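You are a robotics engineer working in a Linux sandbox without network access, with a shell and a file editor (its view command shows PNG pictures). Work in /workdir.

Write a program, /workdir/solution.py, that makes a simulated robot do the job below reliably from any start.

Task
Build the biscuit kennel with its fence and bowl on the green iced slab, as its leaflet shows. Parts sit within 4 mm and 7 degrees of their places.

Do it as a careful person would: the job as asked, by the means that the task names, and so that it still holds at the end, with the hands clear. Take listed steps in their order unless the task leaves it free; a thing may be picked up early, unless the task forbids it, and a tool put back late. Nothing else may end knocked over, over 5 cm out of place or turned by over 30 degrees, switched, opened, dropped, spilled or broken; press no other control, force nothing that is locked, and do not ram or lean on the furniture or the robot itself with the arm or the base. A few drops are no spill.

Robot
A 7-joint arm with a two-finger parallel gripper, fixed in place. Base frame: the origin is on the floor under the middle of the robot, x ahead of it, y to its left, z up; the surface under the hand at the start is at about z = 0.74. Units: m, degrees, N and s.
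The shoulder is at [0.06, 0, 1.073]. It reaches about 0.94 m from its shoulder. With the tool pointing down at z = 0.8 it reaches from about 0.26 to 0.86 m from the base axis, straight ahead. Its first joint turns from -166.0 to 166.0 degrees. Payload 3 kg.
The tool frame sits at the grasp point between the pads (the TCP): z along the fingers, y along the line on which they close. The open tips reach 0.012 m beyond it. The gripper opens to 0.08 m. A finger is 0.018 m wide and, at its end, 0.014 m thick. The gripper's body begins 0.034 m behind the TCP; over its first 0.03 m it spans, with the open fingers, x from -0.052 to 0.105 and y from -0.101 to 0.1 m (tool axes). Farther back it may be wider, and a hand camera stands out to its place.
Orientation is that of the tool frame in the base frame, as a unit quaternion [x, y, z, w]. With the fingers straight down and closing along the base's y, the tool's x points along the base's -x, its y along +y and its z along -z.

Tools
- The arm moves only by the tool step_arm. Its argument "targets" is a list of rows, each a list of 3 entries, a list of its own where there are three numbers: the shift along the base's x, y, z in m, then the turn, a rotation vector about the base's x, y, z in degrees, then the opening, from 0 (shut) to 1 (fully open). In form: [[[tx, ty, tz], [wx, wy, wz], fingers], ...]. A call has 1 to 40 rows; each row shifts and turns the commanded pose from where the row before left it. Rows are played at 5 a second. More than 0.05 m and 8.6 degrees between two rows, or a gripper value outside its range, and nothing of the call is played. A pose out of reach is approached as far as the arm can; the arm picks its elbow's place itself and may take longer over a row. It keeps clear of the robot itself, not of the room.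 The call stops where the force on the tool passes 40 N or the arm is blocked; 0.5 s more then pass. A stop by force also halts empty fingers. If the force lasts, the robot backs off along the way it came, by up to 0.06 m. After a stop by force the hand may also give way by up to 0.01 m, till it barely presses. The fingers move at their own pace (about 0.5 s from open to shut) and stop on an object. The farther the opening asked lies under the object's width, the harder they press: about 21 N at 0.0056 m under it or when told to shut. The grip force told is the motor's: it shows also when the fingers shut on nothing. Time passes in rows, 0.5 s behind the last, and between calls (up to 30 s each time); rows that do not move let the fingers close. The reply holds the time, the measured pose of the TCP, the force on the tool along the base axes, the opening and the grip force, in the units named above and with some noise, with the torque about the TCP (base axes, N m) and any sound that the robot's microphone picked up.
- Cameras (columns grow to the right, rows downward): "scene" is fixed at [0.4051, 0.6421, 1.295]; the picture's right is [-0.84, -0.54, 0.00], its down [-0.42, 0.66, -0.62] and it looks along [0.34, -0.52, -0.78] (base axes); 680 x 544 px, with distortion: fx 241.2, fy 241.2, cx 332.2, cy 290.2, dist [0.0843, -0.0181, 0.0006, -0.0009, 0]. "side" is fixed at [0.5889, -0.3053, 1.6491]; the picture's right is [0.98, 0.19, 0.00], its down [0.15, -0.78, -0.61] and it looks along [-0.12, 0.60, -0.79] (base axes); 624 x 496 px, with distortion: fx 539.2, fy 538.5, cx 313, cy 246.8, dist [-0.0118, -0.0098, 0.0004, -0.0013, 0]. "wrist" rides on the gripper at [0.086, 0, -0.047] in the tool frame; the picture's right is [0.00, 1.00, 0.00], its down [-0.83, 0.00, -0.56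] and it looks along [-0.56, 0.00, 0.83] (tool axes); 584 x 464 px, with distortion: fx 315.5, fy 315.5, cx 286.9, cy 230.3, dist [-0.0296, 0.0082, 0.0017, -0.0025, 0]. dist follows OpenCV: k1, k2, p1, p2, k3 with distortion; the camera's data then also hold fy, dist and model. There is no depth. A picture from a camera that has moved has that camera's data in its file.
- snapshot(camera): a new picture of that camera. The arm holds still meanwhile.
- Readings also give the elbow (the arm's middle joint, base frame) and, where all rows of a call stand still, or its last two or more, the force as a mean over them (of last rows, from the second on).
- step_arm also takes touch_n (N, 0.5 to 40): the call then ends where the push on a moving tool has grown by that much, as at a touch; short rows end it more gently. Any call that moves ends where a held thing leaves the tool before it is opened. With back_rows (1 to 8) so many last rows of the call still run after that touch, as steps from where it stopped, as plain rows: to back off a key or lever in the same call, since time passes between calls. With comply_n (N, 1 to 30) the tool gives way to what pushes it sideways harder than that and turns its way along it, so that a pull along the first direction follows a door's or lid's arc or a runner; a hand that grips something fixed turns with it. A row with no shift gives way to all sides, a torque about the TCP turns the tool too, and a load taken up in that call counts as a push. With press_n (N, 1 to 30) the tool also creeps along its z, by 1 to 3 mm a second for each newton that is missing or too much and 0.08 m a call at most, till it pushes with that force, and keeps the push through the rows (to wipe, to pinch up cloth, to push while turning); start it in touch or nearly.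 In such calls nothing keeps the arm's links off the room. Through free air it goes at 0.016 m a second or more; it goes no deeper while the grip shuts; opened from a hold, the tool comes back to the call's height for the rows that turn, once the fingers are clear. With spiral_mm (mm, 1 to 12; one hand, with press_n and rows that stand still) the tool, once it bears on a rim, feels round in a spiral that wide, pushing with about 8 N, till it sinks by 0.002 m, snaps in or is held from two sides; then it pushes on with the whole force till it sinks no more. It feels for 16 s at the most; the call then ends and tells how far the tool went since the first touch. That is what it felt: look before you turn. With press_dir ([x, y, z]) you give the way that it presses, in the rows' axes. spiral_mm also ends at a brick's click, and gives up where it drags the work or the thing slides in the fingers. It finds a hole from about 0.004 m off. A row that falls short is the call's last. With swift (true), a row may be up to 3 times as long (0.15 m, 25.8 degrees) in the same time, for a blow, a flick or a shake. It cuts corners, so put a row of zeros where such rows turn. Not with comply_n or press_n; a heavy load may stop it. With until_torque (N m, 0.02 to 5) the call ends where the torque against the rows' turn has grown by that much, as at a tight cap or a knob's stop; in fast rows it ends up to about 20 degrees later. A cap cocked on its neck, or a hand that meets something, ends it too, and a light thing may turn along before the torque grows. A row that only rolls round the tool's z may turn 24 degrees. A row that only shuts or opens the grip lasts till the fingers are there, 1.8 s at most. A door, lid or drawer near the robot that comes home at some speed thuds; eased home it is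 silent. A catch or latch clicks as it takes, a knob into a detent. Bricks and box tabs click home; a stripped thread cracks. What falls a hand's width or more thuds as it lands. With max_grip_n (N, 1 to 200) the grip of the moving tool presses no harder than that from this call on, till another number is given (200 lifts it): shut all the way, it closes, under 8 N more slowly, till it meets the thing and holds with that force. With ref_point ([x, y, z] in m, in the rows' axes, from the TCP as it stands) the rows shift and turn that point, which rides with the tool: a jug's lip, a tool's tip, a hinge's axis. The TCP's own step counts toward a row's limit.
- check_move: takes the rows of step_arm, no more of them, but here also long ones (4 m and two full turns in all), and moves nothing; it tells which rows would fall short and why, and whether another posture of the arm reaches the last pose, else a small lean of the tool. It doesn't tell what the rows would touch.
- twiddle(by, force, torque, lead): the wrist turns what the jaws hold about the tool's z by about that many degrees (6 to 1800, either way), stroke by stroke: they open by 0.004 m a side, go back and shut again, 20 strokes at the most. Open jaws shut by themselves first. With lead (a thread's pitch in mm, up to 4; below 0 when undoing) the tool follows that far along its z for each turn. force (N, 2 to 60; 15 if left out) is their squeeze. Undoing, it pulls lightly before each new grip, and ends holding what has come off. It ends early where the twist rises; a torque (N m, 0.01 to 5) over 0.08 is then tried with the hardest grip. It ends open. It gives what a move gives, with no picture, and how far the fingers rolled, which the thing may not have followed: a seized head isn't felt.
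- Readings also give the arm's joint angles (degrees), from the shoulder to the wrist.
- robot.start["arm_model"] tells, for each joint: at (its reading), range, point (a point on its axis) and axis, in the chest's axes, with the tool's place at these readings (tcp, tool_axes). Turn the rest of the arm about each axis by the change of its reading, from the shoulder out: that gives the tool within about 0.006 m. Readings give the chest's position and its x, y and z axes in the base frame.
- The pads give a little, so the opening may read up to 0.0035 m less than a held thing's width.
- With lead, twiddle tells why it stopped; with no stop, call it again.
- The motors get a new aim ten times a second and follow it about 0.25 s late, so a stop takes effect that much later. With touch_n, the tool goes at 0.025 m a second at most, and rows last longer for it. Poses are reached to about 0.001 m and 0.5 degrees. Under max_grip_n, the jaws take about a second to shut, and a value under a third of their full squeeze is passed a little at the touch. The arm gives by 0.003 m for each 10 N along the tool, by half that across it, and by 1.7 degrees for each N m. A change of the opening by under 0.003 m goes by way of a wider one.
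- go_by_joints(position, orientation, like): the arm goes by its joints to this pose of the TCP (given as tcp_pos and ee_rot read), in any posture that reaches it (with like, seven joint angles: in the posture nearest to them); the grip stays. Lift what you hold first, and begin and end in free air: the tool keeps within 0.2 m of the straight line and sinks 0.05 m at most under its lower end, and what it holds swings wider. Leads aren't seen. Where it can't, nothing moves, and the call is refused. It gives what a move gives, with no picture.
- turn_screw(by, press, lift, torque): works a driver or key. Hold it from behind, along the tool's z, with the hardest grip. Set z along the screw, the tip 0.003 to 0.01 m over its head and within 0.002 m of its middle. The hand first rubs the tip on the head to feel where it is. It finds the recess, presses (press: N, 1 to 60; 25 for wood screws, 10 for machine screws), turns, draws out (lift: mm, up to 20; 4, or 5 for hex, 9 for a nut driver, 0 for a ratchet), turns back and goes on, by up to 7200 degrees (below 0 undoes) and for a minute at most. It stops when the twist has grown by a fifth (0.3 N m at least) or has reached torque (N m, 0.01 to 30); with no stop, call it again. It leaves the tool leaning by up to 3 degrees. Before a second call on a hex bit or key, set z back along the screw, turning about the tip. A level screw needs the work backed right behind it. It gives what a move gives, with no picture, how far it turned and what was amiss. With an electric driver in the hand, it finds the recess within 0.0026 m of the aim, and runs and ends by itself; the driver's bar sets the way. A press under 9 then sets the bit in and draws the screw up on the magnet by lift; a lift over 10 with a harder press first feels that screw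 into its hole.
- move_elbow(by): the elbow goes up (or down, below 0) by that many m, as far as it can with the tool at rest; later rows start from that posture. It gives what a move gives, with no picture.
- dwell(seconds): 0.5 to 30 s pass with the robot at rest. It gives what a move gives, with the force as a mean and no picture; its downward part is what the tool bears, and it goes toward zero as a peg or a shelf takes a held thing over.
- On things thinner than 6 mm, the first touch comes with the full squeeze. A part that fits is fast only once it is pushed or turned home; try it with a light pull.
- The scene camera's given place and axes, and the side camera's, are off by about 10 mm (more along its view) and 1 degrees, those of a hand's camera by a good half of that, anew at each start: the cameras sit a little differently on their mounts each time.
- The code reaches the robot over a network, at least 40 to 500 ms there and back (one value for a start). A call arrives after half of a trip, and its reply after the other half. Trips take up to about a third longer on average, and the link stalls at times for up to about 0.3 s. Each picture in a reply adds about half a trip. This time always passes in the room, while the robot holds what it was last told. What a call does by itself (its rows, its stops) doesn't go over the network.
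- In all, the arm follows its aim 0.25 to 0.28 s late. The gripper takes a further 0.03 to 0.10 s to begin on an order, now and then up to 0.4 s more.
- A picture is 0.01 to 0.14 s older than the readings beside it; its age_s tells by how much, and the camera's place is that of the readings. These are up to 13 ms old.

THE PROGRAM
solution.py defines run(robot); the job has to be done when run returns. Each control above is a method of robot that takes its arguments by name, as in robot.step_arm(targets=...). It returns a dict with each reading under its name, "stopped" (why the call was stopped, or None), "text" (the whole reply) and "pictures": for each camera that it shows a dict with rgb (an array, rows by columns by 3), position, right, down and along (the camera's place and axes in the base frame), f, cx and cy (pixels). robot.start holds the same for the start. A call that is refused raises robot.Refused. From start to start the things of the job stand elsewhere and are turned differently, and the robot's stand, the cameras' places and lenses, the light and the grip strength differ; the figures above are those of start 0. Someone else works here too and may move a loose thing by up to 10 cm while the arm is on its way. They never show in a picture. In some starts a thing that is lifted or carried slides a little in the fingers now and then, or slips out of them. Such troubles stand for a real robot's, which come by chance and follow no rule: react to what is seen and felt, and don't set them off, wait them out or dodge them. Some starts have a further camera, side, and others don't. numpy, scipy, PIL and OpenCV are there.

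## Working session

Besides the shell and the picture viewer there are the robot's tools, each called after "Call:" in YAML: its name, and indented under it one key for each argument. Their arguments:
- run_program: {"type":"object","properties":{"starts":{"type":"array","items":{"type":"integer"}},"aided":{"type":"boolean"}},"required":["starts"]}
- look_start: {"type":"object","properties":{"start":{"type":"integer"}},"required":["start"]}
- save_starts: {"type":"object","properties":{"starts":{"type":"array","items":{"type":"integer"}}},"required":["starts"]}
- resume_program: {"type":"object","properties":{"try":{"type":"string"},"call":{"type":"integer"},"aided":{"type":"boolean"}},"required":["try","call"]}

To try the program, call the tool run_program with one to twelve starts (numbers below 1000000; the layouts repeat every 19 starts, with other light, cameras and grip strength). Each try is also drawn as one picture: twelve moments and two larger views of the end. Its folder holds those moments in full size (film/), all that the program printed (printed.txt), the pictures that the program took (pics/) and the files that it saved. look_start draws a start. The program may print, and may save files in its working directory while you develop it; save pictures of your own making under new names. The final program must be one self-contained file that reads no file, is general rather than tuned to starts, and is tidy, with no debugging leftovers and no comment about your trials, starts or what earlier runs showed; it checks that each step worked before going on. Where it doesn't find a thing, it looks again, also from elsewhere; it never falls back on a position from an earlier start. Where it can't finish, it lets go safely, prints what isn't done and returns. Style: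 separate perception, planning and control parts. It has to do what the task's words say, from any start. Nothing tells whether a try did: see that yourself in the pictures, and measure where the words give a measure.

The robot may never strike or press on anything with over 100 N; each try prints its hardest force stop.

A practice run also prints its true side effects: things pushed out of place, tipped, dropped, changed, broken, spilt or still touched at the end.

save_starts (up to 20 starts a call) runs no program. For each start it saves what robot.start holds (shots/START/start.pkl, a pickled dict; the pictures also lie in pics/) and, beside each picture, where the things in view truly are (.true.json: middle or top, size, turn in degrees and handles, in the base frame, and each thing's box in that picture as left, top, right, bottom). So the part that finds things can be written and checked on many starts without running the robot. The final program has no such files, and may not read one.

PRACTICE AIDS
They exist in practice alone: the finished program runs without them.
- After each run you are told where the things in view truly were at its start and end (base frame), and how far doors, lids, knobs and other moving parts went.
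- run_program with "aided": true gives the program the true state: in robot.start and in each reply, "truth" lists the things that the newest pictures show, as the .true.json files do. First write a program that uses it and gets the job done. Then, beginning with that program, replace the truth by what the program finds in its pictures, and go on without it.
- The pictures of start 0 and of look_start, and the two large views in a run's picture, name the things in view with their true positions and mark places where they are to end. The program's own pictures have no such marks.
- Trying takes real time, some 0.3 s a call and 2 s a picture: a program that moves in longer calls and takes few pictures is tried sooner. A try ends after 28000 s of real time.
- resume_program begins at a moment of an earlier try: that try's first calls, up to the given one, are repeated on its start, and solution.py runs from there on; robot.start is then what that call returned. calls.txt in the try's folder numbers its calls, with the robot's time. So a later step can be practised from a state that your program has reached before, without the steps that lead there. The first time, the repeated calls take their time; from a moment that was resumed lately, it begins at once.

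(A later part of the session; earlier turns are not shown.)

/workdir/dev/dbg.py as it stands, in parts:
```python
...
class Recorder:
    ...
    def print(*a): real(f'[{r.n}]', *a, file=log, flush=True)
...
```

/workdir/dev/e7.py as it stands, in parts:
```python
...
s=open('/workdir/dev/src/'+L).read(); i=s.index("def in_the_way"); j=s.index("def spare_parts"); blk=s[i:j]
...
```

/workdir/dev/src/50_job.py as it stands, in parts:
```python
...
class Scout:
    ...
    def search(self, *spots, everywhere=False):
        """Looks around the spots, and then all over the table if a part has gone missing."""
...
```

```bash
cd /workdir; sed -n 1,330p dev/src/20_perception.py
```

```text
# ======================================================================================================================
# Perception
# ======================================================================================================================

# Colours after white balance: ranges of hue, saturation and brightness, each as (none, full, full, none).
ANY = -999, -998, 998, 999
COLOURS = {
    'lawn': [((62, 74, 120, 130), (0.28, 0.4, 2, 3), (0.04, 0.08, 2, 3))],
    'mint': [((60, 80, 170, 190), (0.09, 0.17, 2, 3), (0.04, 0.08, 2, 3))],
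    'biscuit': [((2, 9, 27, 32), (0.58, 0.7, 2, 3), (0.06, 0.12, 2, 3))],
    'cocoa': [((-15, -3, 21, 27), (0.3, 0.42, 2, 3), (0.03, 0.07, 0.5, 0.62))],
    'red': [((-30, -18, 5, 11), (0.4, 0.55, 2, 3), (0.18, 0.3, 2, 3))],
    'pink': [((-50, -38, -6, 2), (0.08, 0.16, 0.62, 0.72), (0.18, 0.28, 2, 3))],
    'carob': [(ANY, ANY, (-2, -1, 0.05, 0.1)), ((-25, -10, 20, 28), (0.12, 0.22, 2, 3), (-2, -1, 0.26, 0.4))],
    'white': [(ANY, (-2, -1, 0.24, 0.36), (0.12, 0.22, 2, 3))],
}
PART_COLOURS = 'mint', 'biscuit', 'cocoa', 'red', 'pink', 'carob'
ICING_GAP = {'mint': 5, 'red': 11, 'biscuit': 4, 'cocoa': 6}      # width of the white stripes in a colour
DEBUG = False
FOUND, SURE, PLAIN = 0.35, 0.72, 0.92       # qualities from which a thing counts as seen, borne out, and beyond doubt


def disc(radius):
    return cv2.getStructuringElement(cv2.MORPH_ELLIPSE, (2 * radius + 1,) * 2)


def sample(image, pixels):
    flat = pixels.reshape(-1, 2).astype(np.float32)
    rows = np.pad(flat, ((0, -len(flat) % 256 + 256), (0, 0))).reshape(-1, 256, 2)
    values = cv2.remap(image, rows, None, cv2.INTER_LINEAR)
    return values.reshape(-1, *image.shape[2:])[:len(flat)].reshape(*pixels.shape[:-1], *image.shape[2:])


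class View:
    """A picture without its distortion.  `given` is the camera's pose as the robot tells it, in the base frame."""

    def __init__(self, picture, opening=0.0, white=(1, 1, 1)):
        self.lens = np.array([[picture['f'], 0, picture['cx']], [0, picture.get('fy', picture['f']), picture['cy']],
                              [0, 0, 1]], float)
        self.size = picture['rgb'].shape[1::-1]
        source, _ = cv2.initUndistortRectifyMap(self.lens, np.array(picture.get('dist', np.zeros(5)), float), None,
                                                self.lens, self.size, cv2.CV_32FC2)
        self.valid = ((source > 2) & (source < np.subtract(self.size, 3))).all(axis=2).astype(np.uint8)
        rgb = cv2.remap(picture['rgb'].astype(np.float32) / 255, source, None, cv2.INTER_CUBIC,
                        borderMode=cv2.BORDER_REPLICATE)
        self.rgb = cv2.GaussianBlur(rgb.clip(0, 1), (0, 0), 0.7) / np.float32(white)
        self.given = frame(np.array([picture['right'], picture['down'], picture['along']]).T,
                           np.array(picture['position']) * 1000)
        self.opening, self.shades = opening, {}
        self.camera = self.tool = None              # in the board frame, once that is known

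    def project(self, points):
        """Pixels of points that are given in the camera's frame."""
        return points[..., :2] / np.maximum(points[..., 2:], 1) * np.diag(self.lens)[:2] + self.lens[:2, 2]

    def shows(self, pixels):
        return sample(self.valid, pixels) > 0

    def shade(self, colour, distance=None):
        """How much each pixel is of a colour.  With a distance, stripes that are seen from there are filled in."""
        gap = int(ICING_GAP.get(colour, 0) * self.lens[0, 0] / distance / 2 + 0.7) if distance else 0
        if (colour, gap) in self.shades:
            return self.shades[colour, gap]
        if gap:
            shade = self.shade(colour)
            if colour == 'mint':
                lawn = cv2.morphologyEx(self.shade('lawn'), cv2.MORPH_OPEN, disc(gap + 1))
                shade = cv2.subtract(shade, cv2.multiply(cv2.dilate(lawn, disc(2)), 3))
            shade = cv2.morphologyEx(shade, cv2.MORPH_CLOSE, disc(gap))
        else:
            hue, saturation, value = cv2.split(cv2.cvtColor(self.rgb, cv2.COLOR_RGB2HSV))
            channels = np.where(hue > 270, hue - 360, hue), saturation, value
            shade = 255 * np.max([np.min([np.minimum(ramp(c, a, b), ramp(c, e, d))
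                                          for c, (a, b, d, e) in zip(channels, ranges)], axis=0)
                                  for ranges in COLOURS[colour]], axis=0)
        self.shades[colour, gap] = shade.astype(np.uint8)
        return self.shades[colour, gap]

    def steep(self):
        """The pixels that look almost straight down, where a post's white top hides its stripes."""
        columns, rows = np.meshgrid(*((np.arange(n) - self.lens[k, 2]) / self.lens[k, k] for k, n in enumerate(self.size)))
        return -(np.dstack([columns, rows, np.ones_like(rows)]) @ self.camera[2, :3]) > 0.9 * np.sqrt(1 + columns ** 2 + rows ** 2)

    def covered(self, things, margin=0):
        """The pixels on which the things appear."""
        mask = np.zeros_like(self.valid)
        for thing in things:
            for solid in thing.kind.solids:
                corners = apply(inverse(self.camera) @ thing.pose, solid.corners)
                if corners[:, 2].min() > 10:
                    cv2.fillConvexPoly(mask, cv2.convexHull(self.project(corners).round().astype(np.int32)), 1)
        return cv2.dilate(mask, disc(margin)) > 0

    def hides(self, points, things):
        return hidden(self.camera[:3, 3], points, things + fingers(self.tool, self.opening))


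def hidden(eye, points, things):
    """Which of the points lie behind the things, seen from the eye."""
    behind = np.zeros(len(points), bool)
    for thing in things:
        local = inverse(thing.pose)
        start = apply(local, eye)
        rays = apply(local, points) - start
        span = np.linalg.norm(rays, axis=1)
        rays /= span[:, None]
        for solid in thing.kind.solids:
            middle = solid.middle - start
            near = np.flatnonzero(~behind & (middle @ middle - (rays @ middle) ** 2 < solid.radius ** 2))
            if len(near):
                slope = rays[near] @ solid.planes[:, :3].T + 1e-9
                cross = -(solid.planes[:, :3] @ start + solid.planes[:, 3] + 0.1) / slope
                enter = np.where(slope < 0, cross, 0).max(axis=1)
                leave = np.where(slope > 0, cross, np.inf).min(axis=1)
                behind[near] = np.minimum(leave, span[near] - 1.5) > enter
    return behind


@dataclass
class Edges:
    """Points on a thing's outline in one view, and where the picture has an edge for each."""
    points: np.ndarray              # in the thing's frame
    normals: np.ndarray             # outward, in the picture
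    pixels: np.ndarray
    weights: np.ndarray             # zero where there is none


def outline(view, kind, pose):
    """Points along the outline of a thing at a pose in the camera's frame, with their normals and their solids."""
    covered, found = {}, []
    for number, solid in enumerate(kind.solids):
        corners = apply(pose, solid.corners)
        if corners[:, 2].min() < 10:
            continue
        pixels = view.project(corners)
        start = cv2.convexHull(pixels.astype(np.float32), returnPoints=False)[:, 0]
        end = np.roll(start, -1)
        mask = covered.setdefault(solid.group, np.zeros_like(view.valid))
        cv2.fillConvexPoly(mask, np.round(pixels[start] * 16).astype(np.int32), 1, shift=4)
        sides = pixels[end] - pixels[start]
        spans = np.linalg.norm(sides, axis=1)
        marks = np.r_[0, np.cumsum(spans)]
        along = np.arange(1.25, marks[-1], 2.5)
        side = np.searchsorted(marks, along) - 1
        share = (along - marks[side]) / spans[side]
        near, far = share * corners[start[side], 2], (1 - share) * corners[end[side], 2]
        share = (near / (near + far))[:, None]
        points = solid.corners[start[side]] * (1 - share) + solid.corners[end[side]] * share
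        found.append(np.c_[points, sides[side, ::-1] * (1, -1) / spans[side, None], np.full(len(side), number)])
    found = np.vstack(found + [np.zeros((0, 6))])
    points, normals, numbers = found[:, :3], found[:, 3:5], found[:, 5].astype(int)
    pixels = view.project(apply(pose, points))
    keep = view.shows(pixels + 3 * normals) & view.shows(pixels - 3 * normals)
    groups = np.array([solid.group for solid in kind.solids])[numbers]
    for group, mask in covered.items():
        keep &= (groups != group) | (sample(mask, pixels + 2 * normals) == 0)
    return points[keep], normals[keep], numbers[keep]


def find_edges(view, thing, pose, reach, others):
    """For each visible point of the outline, the best edge within `reach` mm that has the right colour inside it."""
    kind = thing.kind
    points, normals, numbers = outline(view, kind, pose)
    visible = ~view.hides(apply(view.camera @ pose, points), others + [Thing(kind, view.camera @ pose)])
    points, normals, numbers = points[visible], normals[visible], numbers[visible]
    distance = length(apply(pose, kind.middle))
    steps = int(2 * max(reach * view.lens[0, 0] / distance, 2))
    offsets = np.arange(-steps - 8, steps + 9) / 2
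    pixels = view.project(apply(pose, points))
    lines = pixels[:, None] + offsets[:, None] * normals[:, None]
    aside = normals[:, None, ::-1] * (1, -1)
    left, right = sample(view.rgb, lines + aside), sample(view.rgb, lines - aside)
    profile = (left + right) / 2
    brightness = 0.25 + profile[:, 1:-1].max(axis=2)
    rise = np.linalg.norm(profile[:, 2:] - profile[:, :-2], axis=2)
    slant = np.linalg.norm(left - right, axis=2)[:, 1:-1] / 2
    shade = np.zeros(lines.shape[:2], np.float32)
    colours = np.array([solid.colour for solid in kind.solids])[numbers]
    for colour in set(colours):
        shade[colours == colour] = sample(view.shade(colour, distance), lines[colours == colour]) / 255
    if kind.colour != 'lawn':
        shade[colours == 'white'] *= 1 - sample(view.shade(kind.colour, distance), lines[colours == 'white']) / 255
    at = np.arange(8, len(offsets) - 8)
    inside = np.mean([shade[:, at - k] for k in (3, 5, 7)], axis=0)
    outside = np.mean([shade[:, at + k] for k in (3, 5, 7)], axis=0)
    before, peak, after = rise[:, at - 2], rise[:, at - 1], rise[:, at]
    strength = ramp(peak / brightness[:, at - 1], 0.015, 0.1) + peak
    score = (strength * inside * (1 - (0.65 if reach <= 2 else 0.95) * outside) * ramp(slant[:, at - 1] / (peak + 1e-6), 0.8, 0.4)
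             * (peak >= before) * (peak > after))
    rows, best = np.arange(len(points)), (score * (1 - 0.4 * (offsets[at] / (steps / 2)) ** 2)).argmax(axis=1)
    before, peak, after = before[rows, best], peak[rows, best], after[rows, best]
    shift = offsets[at][best] + (0.25 * (before - after) / np.minimum(before - 2 * peak + after, -1e-6)).clip(-0.5, 0.5)
    return Edges(points, normals, pixels + shift[:, None] * normals, ramp(score[rows, best], 0.05, 0.6))


def misfit(view, edges, pose):
    return ((view.project(apply(pose, edges.points)) - edges.pixels) * edges.normals).sum(axis=1)


def adjust(thing, views, seen_at, spread, reaches, others):
    """The numbers x, each within about its spread of zero, for which the poses seen_at(view, x) match the pictures."""
    x, prior = np.zeros(len(spread)), np.diag(1 / np.square(spread, dtype=float))
    for reach in reaches:
        found = [find_edges(view, thing, seen_at(view, x), reach, others) for view in views]
        weights = np.concatenate([edges.weights * 30 / (30 + edges.weights.sum()) for edges in found])
        scale = np.concatenate([np.full(len(edges.weights), max(0.6, 0.3 * reach * view.lens[0, 0] / length(
            apply(seen_at(view, x), thing.kind.middle)))) for view, edges in zip(views, found)])

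        def errors(values):
            return np.concatenate([misfit(view, edges, seen_at(view, values)) for view, edges in zip(views, found)])

        start, error = x, errors(x)
        slopes = np.array([errors(x + step) - error for step in np.eye(len(x)) * 0.01]).T / 0.01
        for _ in range(6):
            trust = weights / (1 + ((error + slopes @ (x - start)) / scale) ** 2) ** 2 / (1.5 * scale) ** 2
            weighted = slopes.T * trust
            x = start - np.linalg.solve(weighted @ slopes + prior, weighted @ error + prior @ start)
    return x


def colouring(thing, views, others):
    """For the points of the thing's body that the views can see, how much they show its colour."""
    core, others, shades = apply(thing.pose, thing.kind.core), others + [Thing(thing.kind.trim, thing.pose)], [[]]
    for view in views:
        pixels = view.project(apply(inverse(view.camera), core))
        shade = view.shade(thing.kind.colour, length(thing.middle - view.camera[:3, 3]))
        shades.append(sample(shade, pixels[view.shows(pixels) & ~view.hides(core, others)]) / 255)
    return np.concatenate(shades)


def judge(thing, views, others, slack=0.6):
    """How well the pictures show the thing at its pose: by its colour, and by edges along all sides of its outline."""
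    edged, counts = [0], [0.01]
    for view in views:
        pose = inverse(view.camera) @ thing.pose
        edges = find_edges(view, thing, pose, 2, others)
        limit = np.maximum(1.2, slack * view.lens[0, 0] / apply(pose, edges.points)[:, 2])
        met = edges.normals[(edges.weights > 0.1) & (abs(misfit(view, edges, pose)) < limit)]
        edged.append(np.trace(np.linalg.solve(edges.normals.T @ edges.normals + np.eye(2), met.T @ met)) / 2)
        counts.append(len(edges.weights))
    coloured = colouring(thing, views, others)
    usual = {POST: 0.5, STICK: 0.4}.get(thing.kind, 0.75)           # white stripes hardly show on the white board
    return float(coloured.sum() / (len(coloured) + 3) * np.average(edged, weights=counts) / usual)


def supported(thing, others):
    """Whether the thing could rest at its pose: not sunk into the ground, and borne on all sides of its middle."""
    cloud = apply(thing.pose, thing.kind.cloud)
    gaps = np.min([cloud[:, 2] - TABLE] + [other.distance(cloud) for other in others], axis=0)
    feet = cloud[gaps < 3, :2] - apply(thing.pose, thing.kind.core).mean(axis=0)[:2]
    sunk = np.mean(cloud[:, 2] < ground(*cloud[:, :2].T, margin=0) - 3)
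    return sunk < 0.05 and (feet @ lathe([(1, 0)])[:, :2].T).max(axis=0, initial=-99).min() > -3


def mouth_up(bowl, views):
    """The bowl, turned so that its z axis leaves its mouth: the end that looks much darker inside than at its rim."""
    if bowl.pose[2, 2] < 0:
        bowl = Thing(BOWL, bowl.pose @ about(BOWL.middle, OVERTURNED), bowl.quality)
    rim, mouth = lathe([(13.6, 18), (14.2, 18)]), lathe([(4, 18), (8, 18)])
    votes = 0
    for view, side in itertools.product(views, (1, -1)):
        pose = inverse(view.camera) @ bowl.pose @ (UPRIGHT if side > 0 else about(BOWL.middle, OVERTURNED))
        if angle_between(pose[:3, 2], -pose[:3, 3]) < 60:
            inner, outer = (np.median(sample(view.rgb, view.project(apply(pose, ring)))) for ring in (mouth, rim))
            votes += side * (1 if inner < 0.5 * outer + 0.004 else -1)
    return bowl if votes >= 0 else Thing(BOWL, bowl.pose @ about(BOWL.middle, OVERTURNED), bowl.quality)


def settled(thing):
    """Takes the noise out of the tilt of a thing that rests in one of its usual ways."""
    kind, pose = thing.kind, thing.pose
    if kind.round and abs(pose[2, 2]) < 0.7:
        across = unit(np.cross((0, 0, 1), pose[:3, 2]))
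        pose = frame(np.c_[np.cross(across, pose[:3, 2]), across, pose[:3, 2]], pose[:3, 3])
    for rest, flip in itertools.product(kind.rests + kind.stands[1:2], [UPRIGHT] + kind.flips):
        up = pose[:3, :3] @ (rest @ flip)[2, :3]
        if angle_between(up, (0, 0, 1)) < min(5, 150 / kind.radius):
            pose = about(thing.middle, swing(up, (0, 0, 1))) @ pose
    return Thing(kind, pose, thing.quality)


def refine(thing, views, others, spread=(6, 6, 3, 4, 4, 6), reaches=None, pivot=None, slack=0.6):
    """The thing at the pose near its own that fits the views best.  The spread is given in the pivot's axes."""
    pivot = move(*thing.middle) if pivot is None else pivot
    rest, reaches = inverse(pivot) @ thing.pose, reaches or (3 + thing.kind.radius / 8, 6, 4, 2, 1.5)
    x = adjust(thing, views, lambda view, x: inverse(view.camera) @ pivot @ twist(x) @ rest, spread, reaches, others)
    # The stick's stripes hold the fit wherever it starts along its axis, so the places along there are compared.
    slides = np.linspace(-12, 12, 21) if thing.kind is STICK else [0]
    fits = [Thing(thing.kind, pivot @ twist(x) @ rest @ move(z=slide)) for slide in slides]
    for fit in fits:
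        fit.quality = judge(fit, views, others, slack)
    return max(fits, key=lambda fit: fit.quality)


class Votes:
    """For each cell of the space over the table, what the views say about its colour."""
    CELL, LOW, SHAPE = 3.0, np.array([-444.0, -228.0, TABLE]), (310, 146, 52)

    def __init__(self, views, known):
        self.counts, self.known = np.zeros((*self.SHAPE[::-1], len(PART_COLOURS) + 3), np.uint8), known
        for view in views:
            taken = view.covered(known, 2)
            shades = [(view.shade(colour, view.camera[2, 3] * (0.5 if colour in ('biscuit', 'cocoa') else 1)) > 127)
                      for colour in PART_COLOURS]
            bare = ~np.any(shades, axis=0) & ~taken
            labels = np.dstack([shade & ~taken for shade in shades] + [~bare, bare, bare & ~view.steep()])
            labels = labels * (view.valid * ~view.covered(fingers(view.tool, view.opening)))[..., None]
            grid = view.lens @ (inverse(view.camera) @ move(*self.LOW))[:3] * (self.CELL, self.CELL, self.CELL, 1)
            for z in range(self.SHAPE[2]):
                plane = np.c_[grid[:, :2], grid[:, 2] * z + grid[:, 3]]
                self.counts[z] += cv2.warpPerspective(labels, plane, self.SHAPE[:2],
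                                                      flags=cv2.INTER_NEAREST | cv2.WARP_INVERSE_MAP)

    def filled(self, colour):
        """The share of the views that see the colour in a cell.  One that sees another part there counts little."""
        own, parts, bare = (self.counts[..., n].astype(np.float32)
                            for n in (PART_COLOURS.index(colour), -3, -1 if colour == 'mint' else -2))
        return own / (own + 0.2 * (parts - own) + (2 if colour in ('mint', 'red', 'carob') else 6) * bare + 1)

    def resting(self, kind, rests, count):
        """The likeliest poses of things of a kind that rest in these ways, on the ground or on a holder."""
        filled = self.filled(kind.colour)
        rows, columns = np.nonzero(cv2.dilate(filled.max(axis=0), disc(2)) > 0.4)
        flat = self.LOW[:2] + self.CELL * np.c_[columns, rows]
        filled = np.pad(filled, 32)
        strides = np.array(filled.strides[::-1]) // filled.itemsize
        filled = filled.ravel()
        found = []
```

```bash
cd /workdir; sed -n 330,620p dev/src/20_perception.py
```

```text
        found = []
        for rest, lift in itertools.product(rests, (0, 7)):
            floor = apply(rest, kind.corners - kind.middle)[:, 2].min()
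            places = np.c_[flat, ground(*flat.T) + lift - floor]
            cells = (np.round((places - self.LOW) / self.CELL).astype(int) + 32) @ strides
            span = 1 if kind.round and rest is UPRIGHT else 360 if rest is not UPRIGHT else 180
            for heading in np.arange(0, span, min(30, 400 / kind.radius)):
                turned = turn(z=heading) @ rest
                core, halo = (np.round(apply(turned, points - kind.middle) / self.CELL).astype(int) @ strides
                              for points in (kind.core, kind.halo))
                halo = halo[apply(turned, kind.halo - kind.middle)[:, 2] > floor]
                likely = np.arange(len(cells))
                for some_core in (core[:4], core[:16]):
                    likely = likely[filled[cells[likely, None] + some_core].mean(axis=1) > 0.25]
                scores = (filled[cells[likely, None] + core].mean(axis=1)
                          - filled[cells[likely, None] + halo].mean(axis=1))
                found += [(score, places[cell], turned) for score, cell in zip(scores, likely) if score > 0.12]
        return self.best(kind, found, count, 0.4 * kind.radius + 6, 180)

    def tumbled(self, kind, count):
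        """The likeliest poses of a thing that may lie in any way, found by improving many chance poses."""
        filled, chance = self.filled(kind.colour), np.random.default_rng(0)
        cells = (self.LOW + self.CELL * lattice((0, 0, 0), np.subtract(self.SHAPE, 1), 1).astype(np.float32))
        filled[(cells[:, 2] < ground(cells[:, 0], cells[:, 1]) - 1).reshape(self.SHAPE).T] = -1
        odds = np.maximum(filled.T.ravel() - 0.3, 0).astype(float) ** 4 + 1e-15
        filled, probes = np.pad(filled, 1, constant_values=-1), np.vstack([kind.core, kind.halo]) - kind.middle

        def score(places, axes):
            points = places[:, None] + probes @ axes.transpose(0, 2, 1)
            x, y, z = np.round((points - self.LOW) / self.CELL + 1).astype(int).clip(0, np.add(self.SHAPE, 1)).T
            inside, outside = np.split(filled[z, y, x], [len(kind.core)])
            return inside.mean(axis=0) - outside.clip(0).mean(axis=0)

        places = cells[chance.choice(len(cells), 600, p=odds / odds.sum())].astype(float)
        axes = Rotation.from_quat(chance.normal(size=(len(places), 4))).as_matrix()
        scores = score(places, axes)
        for size in np.geomspace(0.5, 0.03, 120):
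            moved = places + chance.normal(size=places.shape) * size * kind.radius * 0.3
            turned = Rotation.from_rotvec(chance.normal(size=places.shape) * size * 0.7).as_matrix() @ axes
            trial = score(moved, turned)
            better = trial > scores
            places[better], axes[better], scores[better] = moved[better], turned[better], trial[better]
        found = [(score, place, frame(turned, (0, 0, 0))) for score, place, turned in zip(scores, places, axes)]
        return self.best(kind, found, count, 10, 15)

    def best(self, kind, found, count, distance, angle):
        """Of poses given as score, middle and turn, the best that differ by the distance or the angle."""
        tried, chosen = [], []
        for score, place, turned in sorted(found, key=lambda entry: -entry[0])[:4000]:
            guess = Thing(kind, move(*place) @ turned @ move(*-kind.middle), score)
            if all(length(place - other) > distance or angle < 180 and guess.off(pose)[1] > angle
                   for other, pose in tried):
                tried.append((place, guess.pose))
                chosen += [guess] * (not any(overlap(guess, thing) for thing in self.known))
            if len(chosen) == count or score < 0.12:
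                break
        return chosen


def overlap(one, other):
    """Whether two things take up the same room."""
    inside = other.distance(apply(one.pose, one.kind.core)) < 1
    return inside.mean() > 0.15 or length(one.middle - other.middle) < 8


def in_the_way(thing, others):
    """Those of the other things that are in a thing's place or over it, the highest first."""
    column = np.vstack([apply(move(z=z) @ thing.pose, some(thing.kind.cloud, 600)) for z in range(0, 140, 3)])
    met = [other for other in others if length((other.middle - thing.middle)[:2]) < 160
           and other.distance(column).min() < -2]
    return sorted(met, key=lambda other: -other.middle[2])


def views_of(thing, views, others, count=4):
    """The views that show the most of a thing."""
    core = apply(thing.pose, thing.kind.core[:30])
    others = others + [Thing(thing.kind.trim, thing.pose)]

    def worth(view):
        points = apply(inverse(view.camera), core)
        shown = view.shows(view.project(points))
        return (shown & ~view.hides(core, others)).mean() / length(points.mean(axis=0)) if shown.any() else 0

    ranked = sorted(((worth(view), view) for view in views), key=lambda entry: -entry[0])
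    return [view for value, view in ranked[:count] if value > 0]


class Stocktaking:
    """Works out from a set of views where the parts of the kit are, given what was known before."""

    def __init__(self, views, seats):
        self.views, self.seats, self.kit, self.found = views, seats, [seat.kind for seat in seats], []

    def wants(self, kind):
        """How many more things of a kind there are.  The two gables are told apart at the end."""
        kinds = GABLES if kind in GABLES else (kind,)
        return sum(other in kinds for other in self.kit) - sum(thing.kind in kinds for thing in self.found)

    def admits(self, thing):
        return self.wants(thing.kind) > 0 and not any(overlap(thing, other) for other in self.found)

    def fit(self, guess, others, spread=(6, 6, 3, 4, 4, 6)):
        """The guess, fitted to the views that show it best.  A pose in which nothing could rest counts less."""
        others = [BOARD, SLAB] + others
        views = views_of(guess, self.views, others)
        thing = settled(refine(guess, views, others, spread)) if views else Thing(guess.kind, guess.pose, 0)
        if thing.kind in GABLES:
            thing.quality = max(judge(Thing(kind, thing.pose), views, others) for kind in GABLES)
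        if thing.kind is BOWL:
            thing = mouth_up(thing, views)
        thing.quality *= 1 if supported(thing, others) else 0.7
        if DEBUG == 2: print('   ', round(guess.quality, 2), show(thing), supported(thing, others))
        return thing

    def check(self, known):
        """Takes over the known things that the views bear out or can't see, and returns the doubtful ones.

        A seated part has been measured from close by, so it takes plain evidence to overturn that.  One that lies
        under other seated parts hardly shows, and is borne out by them.
        """
        seated = [thing for seat in self.seats[::-1] for thing in known if seat.takes(thing)]
        doubtful = []
        for thing in seated + [thing for thing in known if thing not in seated]:
            others = [BOARD, SLAB] + without(known, thing)
            views = views_of(thing, self.views, others)
            coloured = colouring(thing, views, others)
            if len(coloured) < len(thing.kind.core):
                self.found.append(thing)
                continue
            old = judge(thing, views, others, slack=1.2 if thing in seated else 0.6)
            new = self.fit(thing, without(known, thing))
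            if DEBUG == 2: print('      known', round(old, 2), round(coloured.mean(), 2), len(coloured))
            if thing in seated and (old > FOUND or in_the_way(thing, [t for t in self.found if t in seated])):
                self.found.append(new if new.quality > max(PLAIN, old + 0.3) else thing)
            elif max(old, new.quality) > SURE:
                self.found.append(new if new.quality > old + 0.15 else thing)
            elif coloured.mean() > 0.5:
                doubtful += [new, Thing(thing.kind, thing.pose, max(old + 0.15, 0.5))]
        return doubtful

    def seek(self, guesses_of, spread):
        """Takes in the new things that are beyond doubt, and returns the doubtful ones."""
        kinds, doubtful = [kind for kind in dict.fromkeys(self.kit) if self.wants(kind)], []
        if kinds:
            votes = Votes(self.views, list(self.found))
            for guess in sorted((g for kind in kinds for g in guesses_of(votes, kind)), key=lambda g: -g.quality):
                if self.admits(guess):
                    thing = self.fit(guess, self.found, spread)
                    upright = thing.pose[2, :3] @ thing.kind.rests[0][2, :3] > 0.998
                    thing.quality += 0.1 * upright
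                    (self.found if upright and thing.quality > PLAIN and self.admits(thing) else doubtful).append(thing)
        return doubtful

    def tell_gables_apart(self, known):
        """A gable that has not moved keeps its kind.  Of the others, the one that looks more open has the doorway."""
        def openness(thing):
            others = [BOARD, SLAB] + without(self.found, thing)
            closed, doorway = (judge(Thing(kind, thing.pose), views_of(thing, self.views, others), others)
                               for kind in GABLES)
            return doorway - closed

        gables, kinds = [thing for thing in self.found if thing.kind in GABLES], [k for k in GABLES if k in self.kit]
        for thing, old in itertools.product(list(gables), known):
            if old.kind in kinds and thing in gables and overlap(thing, old):
                thing.kind = old.kind
                gables.remove(thing)
                kinds.remove(old.kind)
        gables.sort(key=openness)
        if len(gables) == 1 and openness(gables[0]) > 0:
            kinds.reverse()
        for thing, kind in zip(gables, kinds):
            thing.kind = kind

    def take(self, known):
        """First the things known before, then those that stand as they should, then those that lie in other ways."""
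        def upright(votes, kind):
            return votes.resting(kind, kind.rests[:1], 4 + 2 * self.wants(kind))

        def fallen(votes, kind):
            return votes.resting(kind, kind.rests[1:], 3) + votes.tumbled(kind, 4 + 3 * self.wants(kind))

        doubtful = self.check(known) + self.seek(upright, (6, 6, 3, 4, 4, 6)) + self.seek(fallen, (6, 6, 6, 10, 10, 10))
        for thing in sorted(doubtful, key=lambda thing: -thing.quality):
            if thing.quality > FOUND and self.admits(thing):
                self.found.append(thing)
        self.tell_gables_apart(known)
        return self.found


def refine_held(held, view, others):
    """The thing in the fingers, with its pose in the tool frame.  It may have slid or swung between the pads."""
    spread = 3 if held.kind is STICK else 0.4, 1, 1.5, 0.7, 1.5, 2 if held.kind is ROOF else 0.7
    best = None
    for slide, tip in ((0, 0), (6, 0), (0, 10), (0, -10), (12, 0), (-6, 0), (5, 20), (5, -20), (5, 35), (5, -35)):
        guess = Thing(held.kind, view.tool @ move(z=slide) @ turn(y=tip) @ held.pose)
        seen = refine(guess, [view], others, spread, (5, 3, 3, 2, 1.5, 1), view.tool, slack=1.2)
        if best is None or seen.quality > best.quality + 0.25:
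            best = seen
        if best.quality > SURE:
            break
    return Thing(held.kind, inverse(view.tool) @ best.pose, best.quality)


def spot_slab(view, height):
    """The rough pose of the board in the base frame, if the view shows the slab lying at about that height."""
    cell, low, size = 3.0, np.array([-200.0, -1000.0, height]), (450, 667)
    plane = view.lens @ (inverse(view.given) @ move(*low))[:3, [0, 1, 3]] * (cell, cell, 1)
    green = cv2.warpPerspective(view.shade('lawn') * view.valid, plane, size, flags=cv2.WARP_INVERSE_MAP) > 127
    green &= lattice((0, 0), np.subtract(size, 1), 1).reshape(*size, 2).transpose(1, 0, 2) @ plane[2, :2] > -plane[2, 2]
    best = None
    for contour in cv2.findContours(green.astype(np.uint8), cv2.RETR_EXTERNAL, cv2.CHAIN_APPROX_SIMPLE)[0]:
        middle, sides, heading = cv2.minAreaRect(contour)
        off = abs(np.log((np.sort(sides)[::-1] + 1) * cell / LAWN_SIZE)).max()
        off += max(0.0, 0.75 - cv2.contourArea(contour) / (np.prod(sides) + 1))
        if off < 0.3 and (best is None or off < best[0]):
            best = off, low + (*np.multiply(middle, cell), 0), heading + 90 * (sides[1] > sides[0])
    if best is None:
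        return None
    _, place, heading = best
    heading += 180 * (abs(wrap(heading + 90 - bearing(place))) > 90)        # the leaflet stands on the far side
    return move(*place) @ turn(z=heading) @ move(-LAWN_MIDDLE[0], -LAWN_MIDDLE[1], -LAWN)


class Eye:
    """The wrist camera, with what has been learnt about its mount and its colours."""

    def __init__(self, robot, arm):
        self.robot, self.arm = robot, arm
        self.mounts, self.mount_error, self.white = [], np.eye(4), np.ones(3)

    def look(self):
        view = View(self.robot.snapshot(camera='wrist')['pictures']['wrist'], self.arm.opening, self.white)
        self.mounts.append(inverse(self.arm.reading) @ view.given)
        return self.locate(view)

    def locate(self, view):
        mount = np.median(self.mounts, axis=0)
        given = inverse(self.arm.reach.board) @ view.given
        view.camera, view.tool = given @ self.mount_error, given @ inverse(frame(mount[:3, :3], mount[:3, 3]))
        return view

    def balance(self, views):
        """Takes the bare board around the slab for white."""
        flat = lattice((-200, -90), (170, 150), 6)
        board = np.c_[flat, np.zeros(len(flat))][ground(*flat.T) == 0]
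        pixels = [view.project(apply(inverse(view.camera), board)) for view in views]
        rgb = np.vstack([sample(view.rgb, p[view.shows(p)]) for view, p in zip(views, pixels)])
        top = rgb.max(axis=1)
        tint = np.median(rgb[(rgb.min(axis=1) > 0.65 * top) & (top > 0.4) & (top < 0.97)], axis=0)
        self.white = self.white * tint / tint.mean()
        for view in views:
            view.rgb, view.shades = view.rgb / np.float32(tint / tint.mean()), {}

    def follow_slab(self, views, things):
        """Moves the board frame along if the views show that the slab has been shifted.  Returns the shift."""
        before = judge(SLAB, views, things)
        if before > PLAIN:
            return np.eye(4)
        seen = refine(SLAB, views, things, (5, 5, 0.01, 0.01, 0.01, 3), (12, 8, 6, 4, 2, 1.5))
        if seen.quality < max(SURE, before + 0.2):
            return np.eye(4)
        if DEBUG: print('   SLAB MOVED', difference(np.eye(4), seen.pose), before, seen.quality)
        self.arm.reach.board = self.arm.reach.board @ seen.pose
        for view in views:
            self.locate(view)
        return seen.pose

    def calibrate(self, views):
        """Finds the board's pose and the camera's mount from views of the slab.  Tells how well they then fit."""
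        for kind, reaches in ((Kind('lawn', SLAB.kind.solids[:1]), (30, 15, 8, 4)), (SLAB.kind, (5, 3, 2, 1.5, 1.5))):
            x = adjust(Thing(kind, np.eye(4)), views, lambda view, x: inverse(view.camera @ twist(x[6:])) @ twist(x[:6]),
                       (20, 20, 20, 0.01, 0.01, 5, 8, 8, 10, 1, 1, 1), reaches, [])
            self.arm.reach.board = self.arm.reach.board @ twist(x[:6])
            self.mount_error = self.mount_error @ twist(x[6:])
            for view in views:
                self.locate(view)
        return judge(SLAB, views, [])
```

```bash
cd /workdir; ls runs | awk -F_ '{print $1}' | uniq -c | tr '\n' ' '; echo; du -sh runs; df -h . | tail -1; cat dev/t22.py; cat dev/t47.py; python - <<'E'
import re,glob,collections
st=collections.defaultdict(list)
for f in sorted(glob.glob('runs/01[345]_start*/log.txt')):
    cur=None; seq=[]
    for l in open(f):
        m=re.match(r'\[\d+\] (\w[\w ]+): (.*) (to seat|PARK)',l)
        if m:
            if cur and seq: st[cur].append((f[5:16],seq))
            cur=m.group(2); seq=[]
        m=re.search(r'touch \((.*?)\) (-?[\d.]+)',l)
        if m: seq.append(float(m.group(2)))
    if cur and seq: st[cur].append((f[5:16],seq))
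for k,v in st.items():
    print(k,len(v),'first-try',sum(len(s)==1 for _,s in v),[ (a[4:],s[:8]) for a,s in v if len(s)>1][:14])
E
```

```text
      1 002       1 003       1 004       1 005       1 006       1 007      12 008       1 009       8 010       1 011       1 012      12 013       1 014       8 015 
5.1G	runs
/dev/vda        252G  6.9G   75G   9% /
from lib import *
# truth changes over time
run=sys.argv[1]; last={}; prevn={}
F=None
for e in stream(run):
    if 'board' in e and e.get('n',0)>60 and F is None: F=e['board']
for e in stream(run):
    r=e['reply']
    if 'truth' not in r or not r.get('pictures'): continue
    for t in r['truth']:
        p=apply(inverse(F),np.array(t['centre'])*1000); k=t['name']
        old=last.setdefault(k,[])
        near=[o for o in old if length(o[0]-p)<2.5 and abs(o[1]-t['tilt'])<3]
        if near: near[0][2]=e.get('n',0)
        else:
            if e.get('n',0)>48: print(e.get('n'),'t=%.0f'%r.get('clock',0),'/'.join(e['tag'][1:]),k,p.round(1),'yaw',t['yaw']+45,'tilt',t['tilt'])
            old.append([p,t['tilt'],e.get('n',0)])
for k,o in last.items():
    if len(sys.argv)>2 and sys.argv[2] in k: print(k,[(a.round(),b,c) for a,b,c in o])
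from lib import *
prev=None
for e in stream('015_start87'):
    r=e['reply']
    if e['call']=='start': reach=Reach(r)
    if e.get('n')==196:
        reach.board=e['board']; T=frame(Rotation.from_quat(prev['ee_rot']).as_matrix(),np.array(prev['tcp_pos'])*1000); print(reach.shoulder)
        for a,b,_ in e['args']['targets']:
            T=frame(turn(*b)[:3,:3]@T[:3,:3],T[:3,3]+np.array(a)*1000); P=inverse(e['board'])@T
            print(P[:3,3].round(),P[:3,2].round(2),'h %.0f'%split_turn(P)[0],np.round(reach.posture(P)),round(reach.strain(P),1))
        break
    if 'tcp_pos' in r: prev=r
closed gable 23 first-try 19 [('start60', [4.4, -1.0]), ('start82', [6.9, 5.3, 4.2, 6.8, 5.5, 3.9, 2.8, 6.7]), ('start82', [7.3, 6.9, 7.6, 6.1, 5.9, 7.6, 6.2, 5.9]), ('start82', [7.1, 6.8, 6.9, 5.7, 4.4, 2.7, 6.9, 7.0])]
doorway gable 18 first-try 17 [('start82', [6.4, -0.3])]
side wall 38 first-try 34 [('start57', [39.0, -0.6]), ('start70', [39.0, -1.3]), ('start74', [45.7, 37.3, -1.4]), ('start85', [39.3, 37.4, 36.8, -2.9])]
roof 40 first-try 33 [('start63', [1.8, 1.5]), ('start82', [21.9, 25.0, 25.9, 23.4, 21.7, 19.4, 22.5, 22.0]), ('start85', [21.5, 23.0, 22.3, 23.9, 23.2, 22.1, 21.3, 22.8]), ('start85', [22.2, 23.9, 21.8, 21.1, 24.0, 24.1, 22.8, 22.0]), ('start85', [23.2, 20.5, 19.2, 19.0, 20.8, 19.3, 18.6, 18.2]), ('start85', [19.8, 20.9, 17.9, 16.8, 20.0, 18.2, 17.5, 20.3]), ('start85', [19.3, 21.1, 22.4, 20.2, 18.7, 16.4, 19.3, 19.9])]
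ridge stick 17 first-try 17 []
bowl 17 first-try 11 [('start57', [3.9, 0.5]), ('start60', [3.4, 0.2]), ('start65', [5.6, 1.8, 1.6]), ('start70', [3.6, 0.8]), ('start71', [3.9, 1.0]), ('start72', [2.1, 1.7])]
post 66 first-try 27 [('start57', [8.6, -0.1]), ('start57', [10.4, 0.6]), ('start60', [8.4, 7.7, 9.2, 9.2, 9.6, 9.3, 8.9, 8.6]), ('start60', [9.1, 8.3, 8.9, 8.8, 9.7, 9.6, 7.8, 7.8]), ('start60', [9.3, 8.7, 10.1, 8.7, 8.6, 10.8, 10.5, 9.3]), ('start63', [9.6, -0.1]), ('start63', [8.2, -0.3]), ('start63', [7.9, -0.7]), ('start65', [8.5, -0.5]), ('start65', [8.8, 8.7, 8.6, 8.3, 10.8, -0.1]), ('start66', [8.8, 7.2, -0.1]), ('start66', [8.8, 8.3, 8.8, -0.2]), ('start69', [9.7, 9.3, 9.0, 0.1]), ('start69', [9.5, 1.3])]
rail 32 first-try 31 [('start73', [14.5, -1.1])]
```

```bash
cd /workdir; ls -d runs/01[2-5]*; head -c 7000 runs/015_start82/log.txt | cut -c1-220
```

```text
runs/012_start27
runs/013_start57
runs/013_start60
runs/013_start63
runs/013_start65
runs/013_start66
runs/013_start69
runs/013_start70
runs/013_start71
runs/013_start72
runs/013_start73
runs/013_start74
runs/013_start75
runs/014_start60
runs/015_start80
runs/015_start81
runs/015_start82
runs/015_start83
runs/015_start84
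runs/015_start85
runs/015_start86
runs/015_start87
[49]    review 0 ['post [ -99.6 -153.1    0.4] yaw -0.5 tilt 0.0 q 0.68']
[49] back gable: closed gable to seat cost 1.0 from [-269.9  115.4   49.5] w 8 h 180 lean 0 post [ 83.  50. -69.] h 180 lean 0 post [147.  43. -86.]
[52]      examine closed gable [-270.1  115.4   -1. ] yaw 179.9 tilt 0.0 q 0.62 [0.5 0. ]
[54]      examine closed gable [-269.9  115.1   -0.1] yaw 179.9 tilt 0.0 q 0.87 [0.5 0.1]
[57]      gripped 7.2 [ 0.4 -0.1 -0.6] [-0.1 -0.8  0.  -0.   0.1  0.1]
[60]      held [ 0.2  0.6  0.2  0.3  0.1 -0.2] 1.09
[62]      touch (0, 0) -0.3 [-0.2 -0.4 -0.3  0.3 -0.1  0. ] [ 0.1 -0.6 -0.1]
[66]      examine closed gable [-49.8 100.2  17.9] yaw 179.9 tilt 0.0 q 1.04 [0.3 0.1]
[68]      examine closed gable [-50.  100.3  17.8] yaw 179.9 tilt 0.0 q 0.82 [0.3 0.1]
[68]    seated [0.3 0.1]
[68] front gable: doorway gable to seat cost 1.0 from [-270.1   40.4   49.3] w 8 h 180 lean 0 post [152.  40. -66.] h 180 lean 0 post [227.  34. -86.]
[71]      examine doorway gable [-270.3   40.3   -1. ] yaw 179.9 tilt 0.0 q 1.04 [0.4 0.1]
[73]      examine doorway gable [-270.1   40.2   -0.6] yaw 179.9 tilt 0.0 q 1.01 [0.3 0. ]
[76]      gripped 7.1000000000000005 [-0.2  0.2  0. ] [ 0.4  0.3 -0.2 -0.2  0.1 -0.4]
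[79]      held [ 0.2  0.1 -0.4 -0.1  0.1  0.3] 1.16
[82]      touch (0, 0) 6.4 [-0.2  1.3  6.4 -0.1 -0.1  0. ] [-0.9 -1.6 -0.7]
[84]      touch (0, 0) -0.3 [-0.3 -0.4 -0.3 -0.1 -0.1  0. ] [0.7 0.1 0.1]
[88]      examine doorway gable [-49.9  19.5  18. ] yaw -180.0 tilt 0.0 q 0.88 [0.5 0. ]
[90]      examine doorway gable [-49.9  19.6  18.1] yaw 180.0 tilt 0.0 q 0.97 [0.4 0. ]
[90]    seated [0.4 0. ]
[90] right wall: side wall to seat cost 1.1 from [-270.1  -34.7   30.6] w 8 h 180 lean 0 post [217.  30. -63.] h 90 lean 0 post [187.  35.   0.]
[93]      examine side wall [-270.2  -34.6   -0.7] yaw -0.1 tilt 0.0 q 0.66 [0.4 0. ]
[95]      examine side wall [-270.1  -34.8   -0.1] yaw -0.1 tilt 0.0 q 0.93 [0.4 0.1]
[100]      gripped 7.4 [ 0.   0.8 -0.7] [ 0.2 -0.1  0.6 -0.2  0.1  0. ]
[103]      held [-0.   0.2  0.9 -0.1  0.  -0. ] 0.94
[106]      touch (0, 0) -1.0 [-0.7  0.  -1.   0.  -0.1 -0. ] [-1.3  0.1  0.3]
[110]      examine side wall [-10.8  60.   17.9] yaw 90.0 tilt 0.0 q 1.06 [0.8 0. ]
[112]      examine side wall [-10.7  60.2  17.9] yaw 89.9 tilt 0.0 q 0.91 [0.8 0.1]
[112]    seated [0.8 0.1]
[112] left wall: side wall to seat cost 1.1 from [-270.1 -109.7   30.3] w 8 h 180 lean 0 post [282.  23. -59.] h 90 lean 0 post [182.  36.   8.]
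[115]      examine side wall [-270.2 -109.7   -0.9] yaw -0.1 tilt 0.0 q 0.66 [0.2 0.1]
[117]      examine side wall [-270.  -109.9    0. ] yaw -0.1 tilt 0.0 q 0.87 [0.8 0. ]
[120]      gripped 7.2 [0.1 0.2 0.2] [ 0.7  0.5 -0.2 -0.   0.   0.1]
[122] Setback: INJECTED drop at row 10/25.
[134]    review 0 []
[134] left wall: side wall to seat cost 1.1 from [-249.4  -90.3   30.7] w 8 h 170 lean 0 post [275.  24. -52.] h 90 lean 0 post [182.  36.   8.]
[137]      examine side wall [-249.5  -90.    -0.5] yaw -10.4 tilt 0.0 q 0.63 [0.4 0.1]
[139]      examine side wall [-249.5  -90.1   -0.1] yaw -10.4 tilt 0.0 q 0.94 [0.2 0.1]
[143]      gripped 7.1000000000000005 [ 0.4 -0.1 -0.1] [ 0.6 -0.6  0.3  0.1  0.  -0.2]
[146]      held [0.  0.4 0.5 0.1 0.1 0.2] 1.0
[151]      touch (0, 0) -0.9 [ 0.1  0.7 -0.9 -0.2 -0.1  0.2] [0.1 0.1 1.3]
[155]      examine side wall [-90.1  60.4  18.1] yaw 90.3 tilt 0.0 q 0.87 [0.4 0.3]
[157]      examine side wall [-90.   60.9  18.2] yaw 90.2 tilt 0.0 q 0.80 [1.  0.2]
[157]    seated [1.  0.2]
[157] left roof: roof to seat cost 3.6 from [215.2  85.1  12.2] w 18 h 120 lean 0 post [119.  39. -49.] h 120 lean 35 post [155.  57. -13.]
[160]      examine roof [215.   84.9  -0.2] yaw 180.0 tilt 0.0 q 1.28 [0.4 0. ]
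[162]      examine roof [215.   84.8   0.2] yaw 180.0 tilt 0.0 q 1.27 [0.4 0. ]
[167]      gripped 16.5 [-0.1  0.3 -0.1] [-0.1 -0.3 -0.4  0.1 -0.   0.2]
[169] Setback: INJECTED drop at row 29/36.
[181]    review 1 ['side wall [-90.   60.9  18.2] yaw 90.2 tilt 0.0 q 0.50']
[237]    review 1 ['side wall [-90.   60.9  18.2] yaw 90.2 tilt 0.0 q 0.50']
[237] left roof: roof to seat cost 3.7 from [385.3   9.8  12.1] w 18 h 120 lean 0 post [110.  40. -64.] h 120 lean 35 post [155.  57. -13.]
[240]      examine roof [385.    9.8   0.2] yaw 179.8 tilt 0.0 q 1.26 [0.3 0.1]
[242]      examine roof [385.    9.6   0.5] yaw 179.8 tilt 0.0 q 1.17 [0.5 0.1]
[248]      gripped 16.1 [ 0.6 -0.  -0.1] [ 0.7 -1.  -0.2  0.3 -0.   0.4]
[252]      held [-0.   0.6  1.1  0.2  0.2 -1.8] 0.57
[257]      touch (0, 0) 21.9 [-3.5  0.7 21.9  0.1 -0.2  0. ] [-2.8 -0.4  6.4]
[259]      held [0.1 0.5 0.7 0.  0.5 0.1] 0.59
[264]      touch (0, 0) 25.0 [ 0.2 -0.4 25.  -0.2 -0.3 -0.2] [-1.1  0.4  0.8]
[270]      touch (-2.5, 0) 25.9 [ 0.2 -0.5 25.9  0.1  0.1  0.2] [-0.8 -0.1 -1.6]
[272]      touch (-2.5, 0) 23.4 [-2.2 -0.2 23.4 -0.1  0.1 -0.2] [-1.3  0.7  3.3]
[274]      touch (-2.5, 0) 21.7 [-4.9  0.4 21.7 -0.2  0.3 -0.2] [-2.3  0.2  1.4]
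[276]      touch (-2.5, 0) 19.4 [-7.6  0.1 19.4 -0.2  0.3 -0.2] [-2.4  0.   2.5]
[284]      touch (2.5, 0) 22.5 [-1.  -0.3 22.5 -0.1 -0.1 -0.1] [-3.4  1.   0.9]
[286]      held [-0.3  0.3  0.5  0.2 -0.4  0.3] 0.56
[291]      touch (0, 2.5) 22.0 [-1.  -0.  22.   0.   0.1  0.2] [-1.6 -0.1 -0.3]
[293]      touch (0, 2.5) 20.0 [-3.4  0.3 20.   0.   0.1  0.2] [-3.6 -0.1  1.5]
[295]      touch (0, 2.5) 18.0 [-5.2 -0.1 18.   0.   0.1  0.2] [-3.   1.   1.4]
[297]      touch (0, 2.5) 16.2 [-8.2 -0.4 16.2  0.  -0.5  0.2] [-1.3  0.1  1. ]
[305]      touch (0, -2.5) 21.8 [-0.8  0.9 21.8  0.5  0.3  0. ] [-1.1 -0.3  3.7]
[311]      touch (0, 0) 21.4 [-1.3  0.2 21.4 -0.2  0.1  0.1] [-0.7  0.3 -0.1]
[313]      touch (0, 0) 18.9 [-3.8  0.1 18.9 -0.   0.2 -0.4] [-1.5 -0.2  1. ]
[315]      touch (0, 0) 16.4 [-6.9 -0.3 16.4 -0.1  0.2 -0.3] [-3.   0.4  1.2]
[317]      touch (0, 0) 14.5 [-9.6  0.1 14.5  0.2 -0.4 -0.3] [-0.4  1.3  1.8]
[321]      held [-0.1 -0.   0.1  0.  -0.1 -0. ] 0.63
[326]      touch (-3, 2.5) 19.4 [-0.1  0.3 19.4 -0.1 -0.  -0. ] [-3.3 -0.3  2.5]
[332]      touch (3, -2.5) 22.2 [ 0.3  0.3 22.2  0.2 -0.1  0.1] [-1.3 -0.4  1.1]
[337]      touch (-3, -2.5) 23.3 [-0.9 -0.4 23.3  0.2  0.3  0.1] [-1.4 -0.1 -1.3]
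[339]      touch (-3, -2.5) 20.8 [-3.5 -0.4 20.8  0.1  0.3  0. ] [-3.3 -0.2  2.1]
[341]      touch (-3, -2.5) 19.5 [-5.5 -0.5 19.5  0.1  0.3  0. ] [-1.2 -0.9  0.1]
[343]      touch (-3, -2.5) 17.6 [-7.8 -1.1 17.6  0.1  0.3  0.2] [-1.6  0.2  1.3]
[347]      held [ 0.1  0.4  0.3  0.  -0.2  0. ] 0.56
[350]      touch (3, 2.5) 17.3 [-0.6 -0.3 17.3 -0.2 -0.1  0.1] [-0.9 -0.5  0.6]
[352]      touch (3, 2.5) 14.5 [-2.8  0.8 14.5 -0.2 -0.1  0.1] [-2.1 -1.2  3.3]
[354]      touch (3, 2.5) 12.9 [-5.8  0.6 12.9 -0.3 -0.1  0.3] [-1.9  0.2  1.1]
[356]      touch (3, 2.5) 11.0 [-8.8  0.1 11.  -0.2 -0.8  0.2] [-2.1 -0.3  1.2]
[364]      touch (-5, 0) 16.6 [-0.8 -0.1 16.6  0.2  0.4 -0.1] [-3.1  1.4  1.6]
[369]      touch (5, 0) 15.3 [ 0.3  0.1 15.3 -0.3 -0.  -0.1] [-0.  -0.7  1.3]
[371]      touch (5, 0) 12.1 [-2.8  0.6 12.1
```

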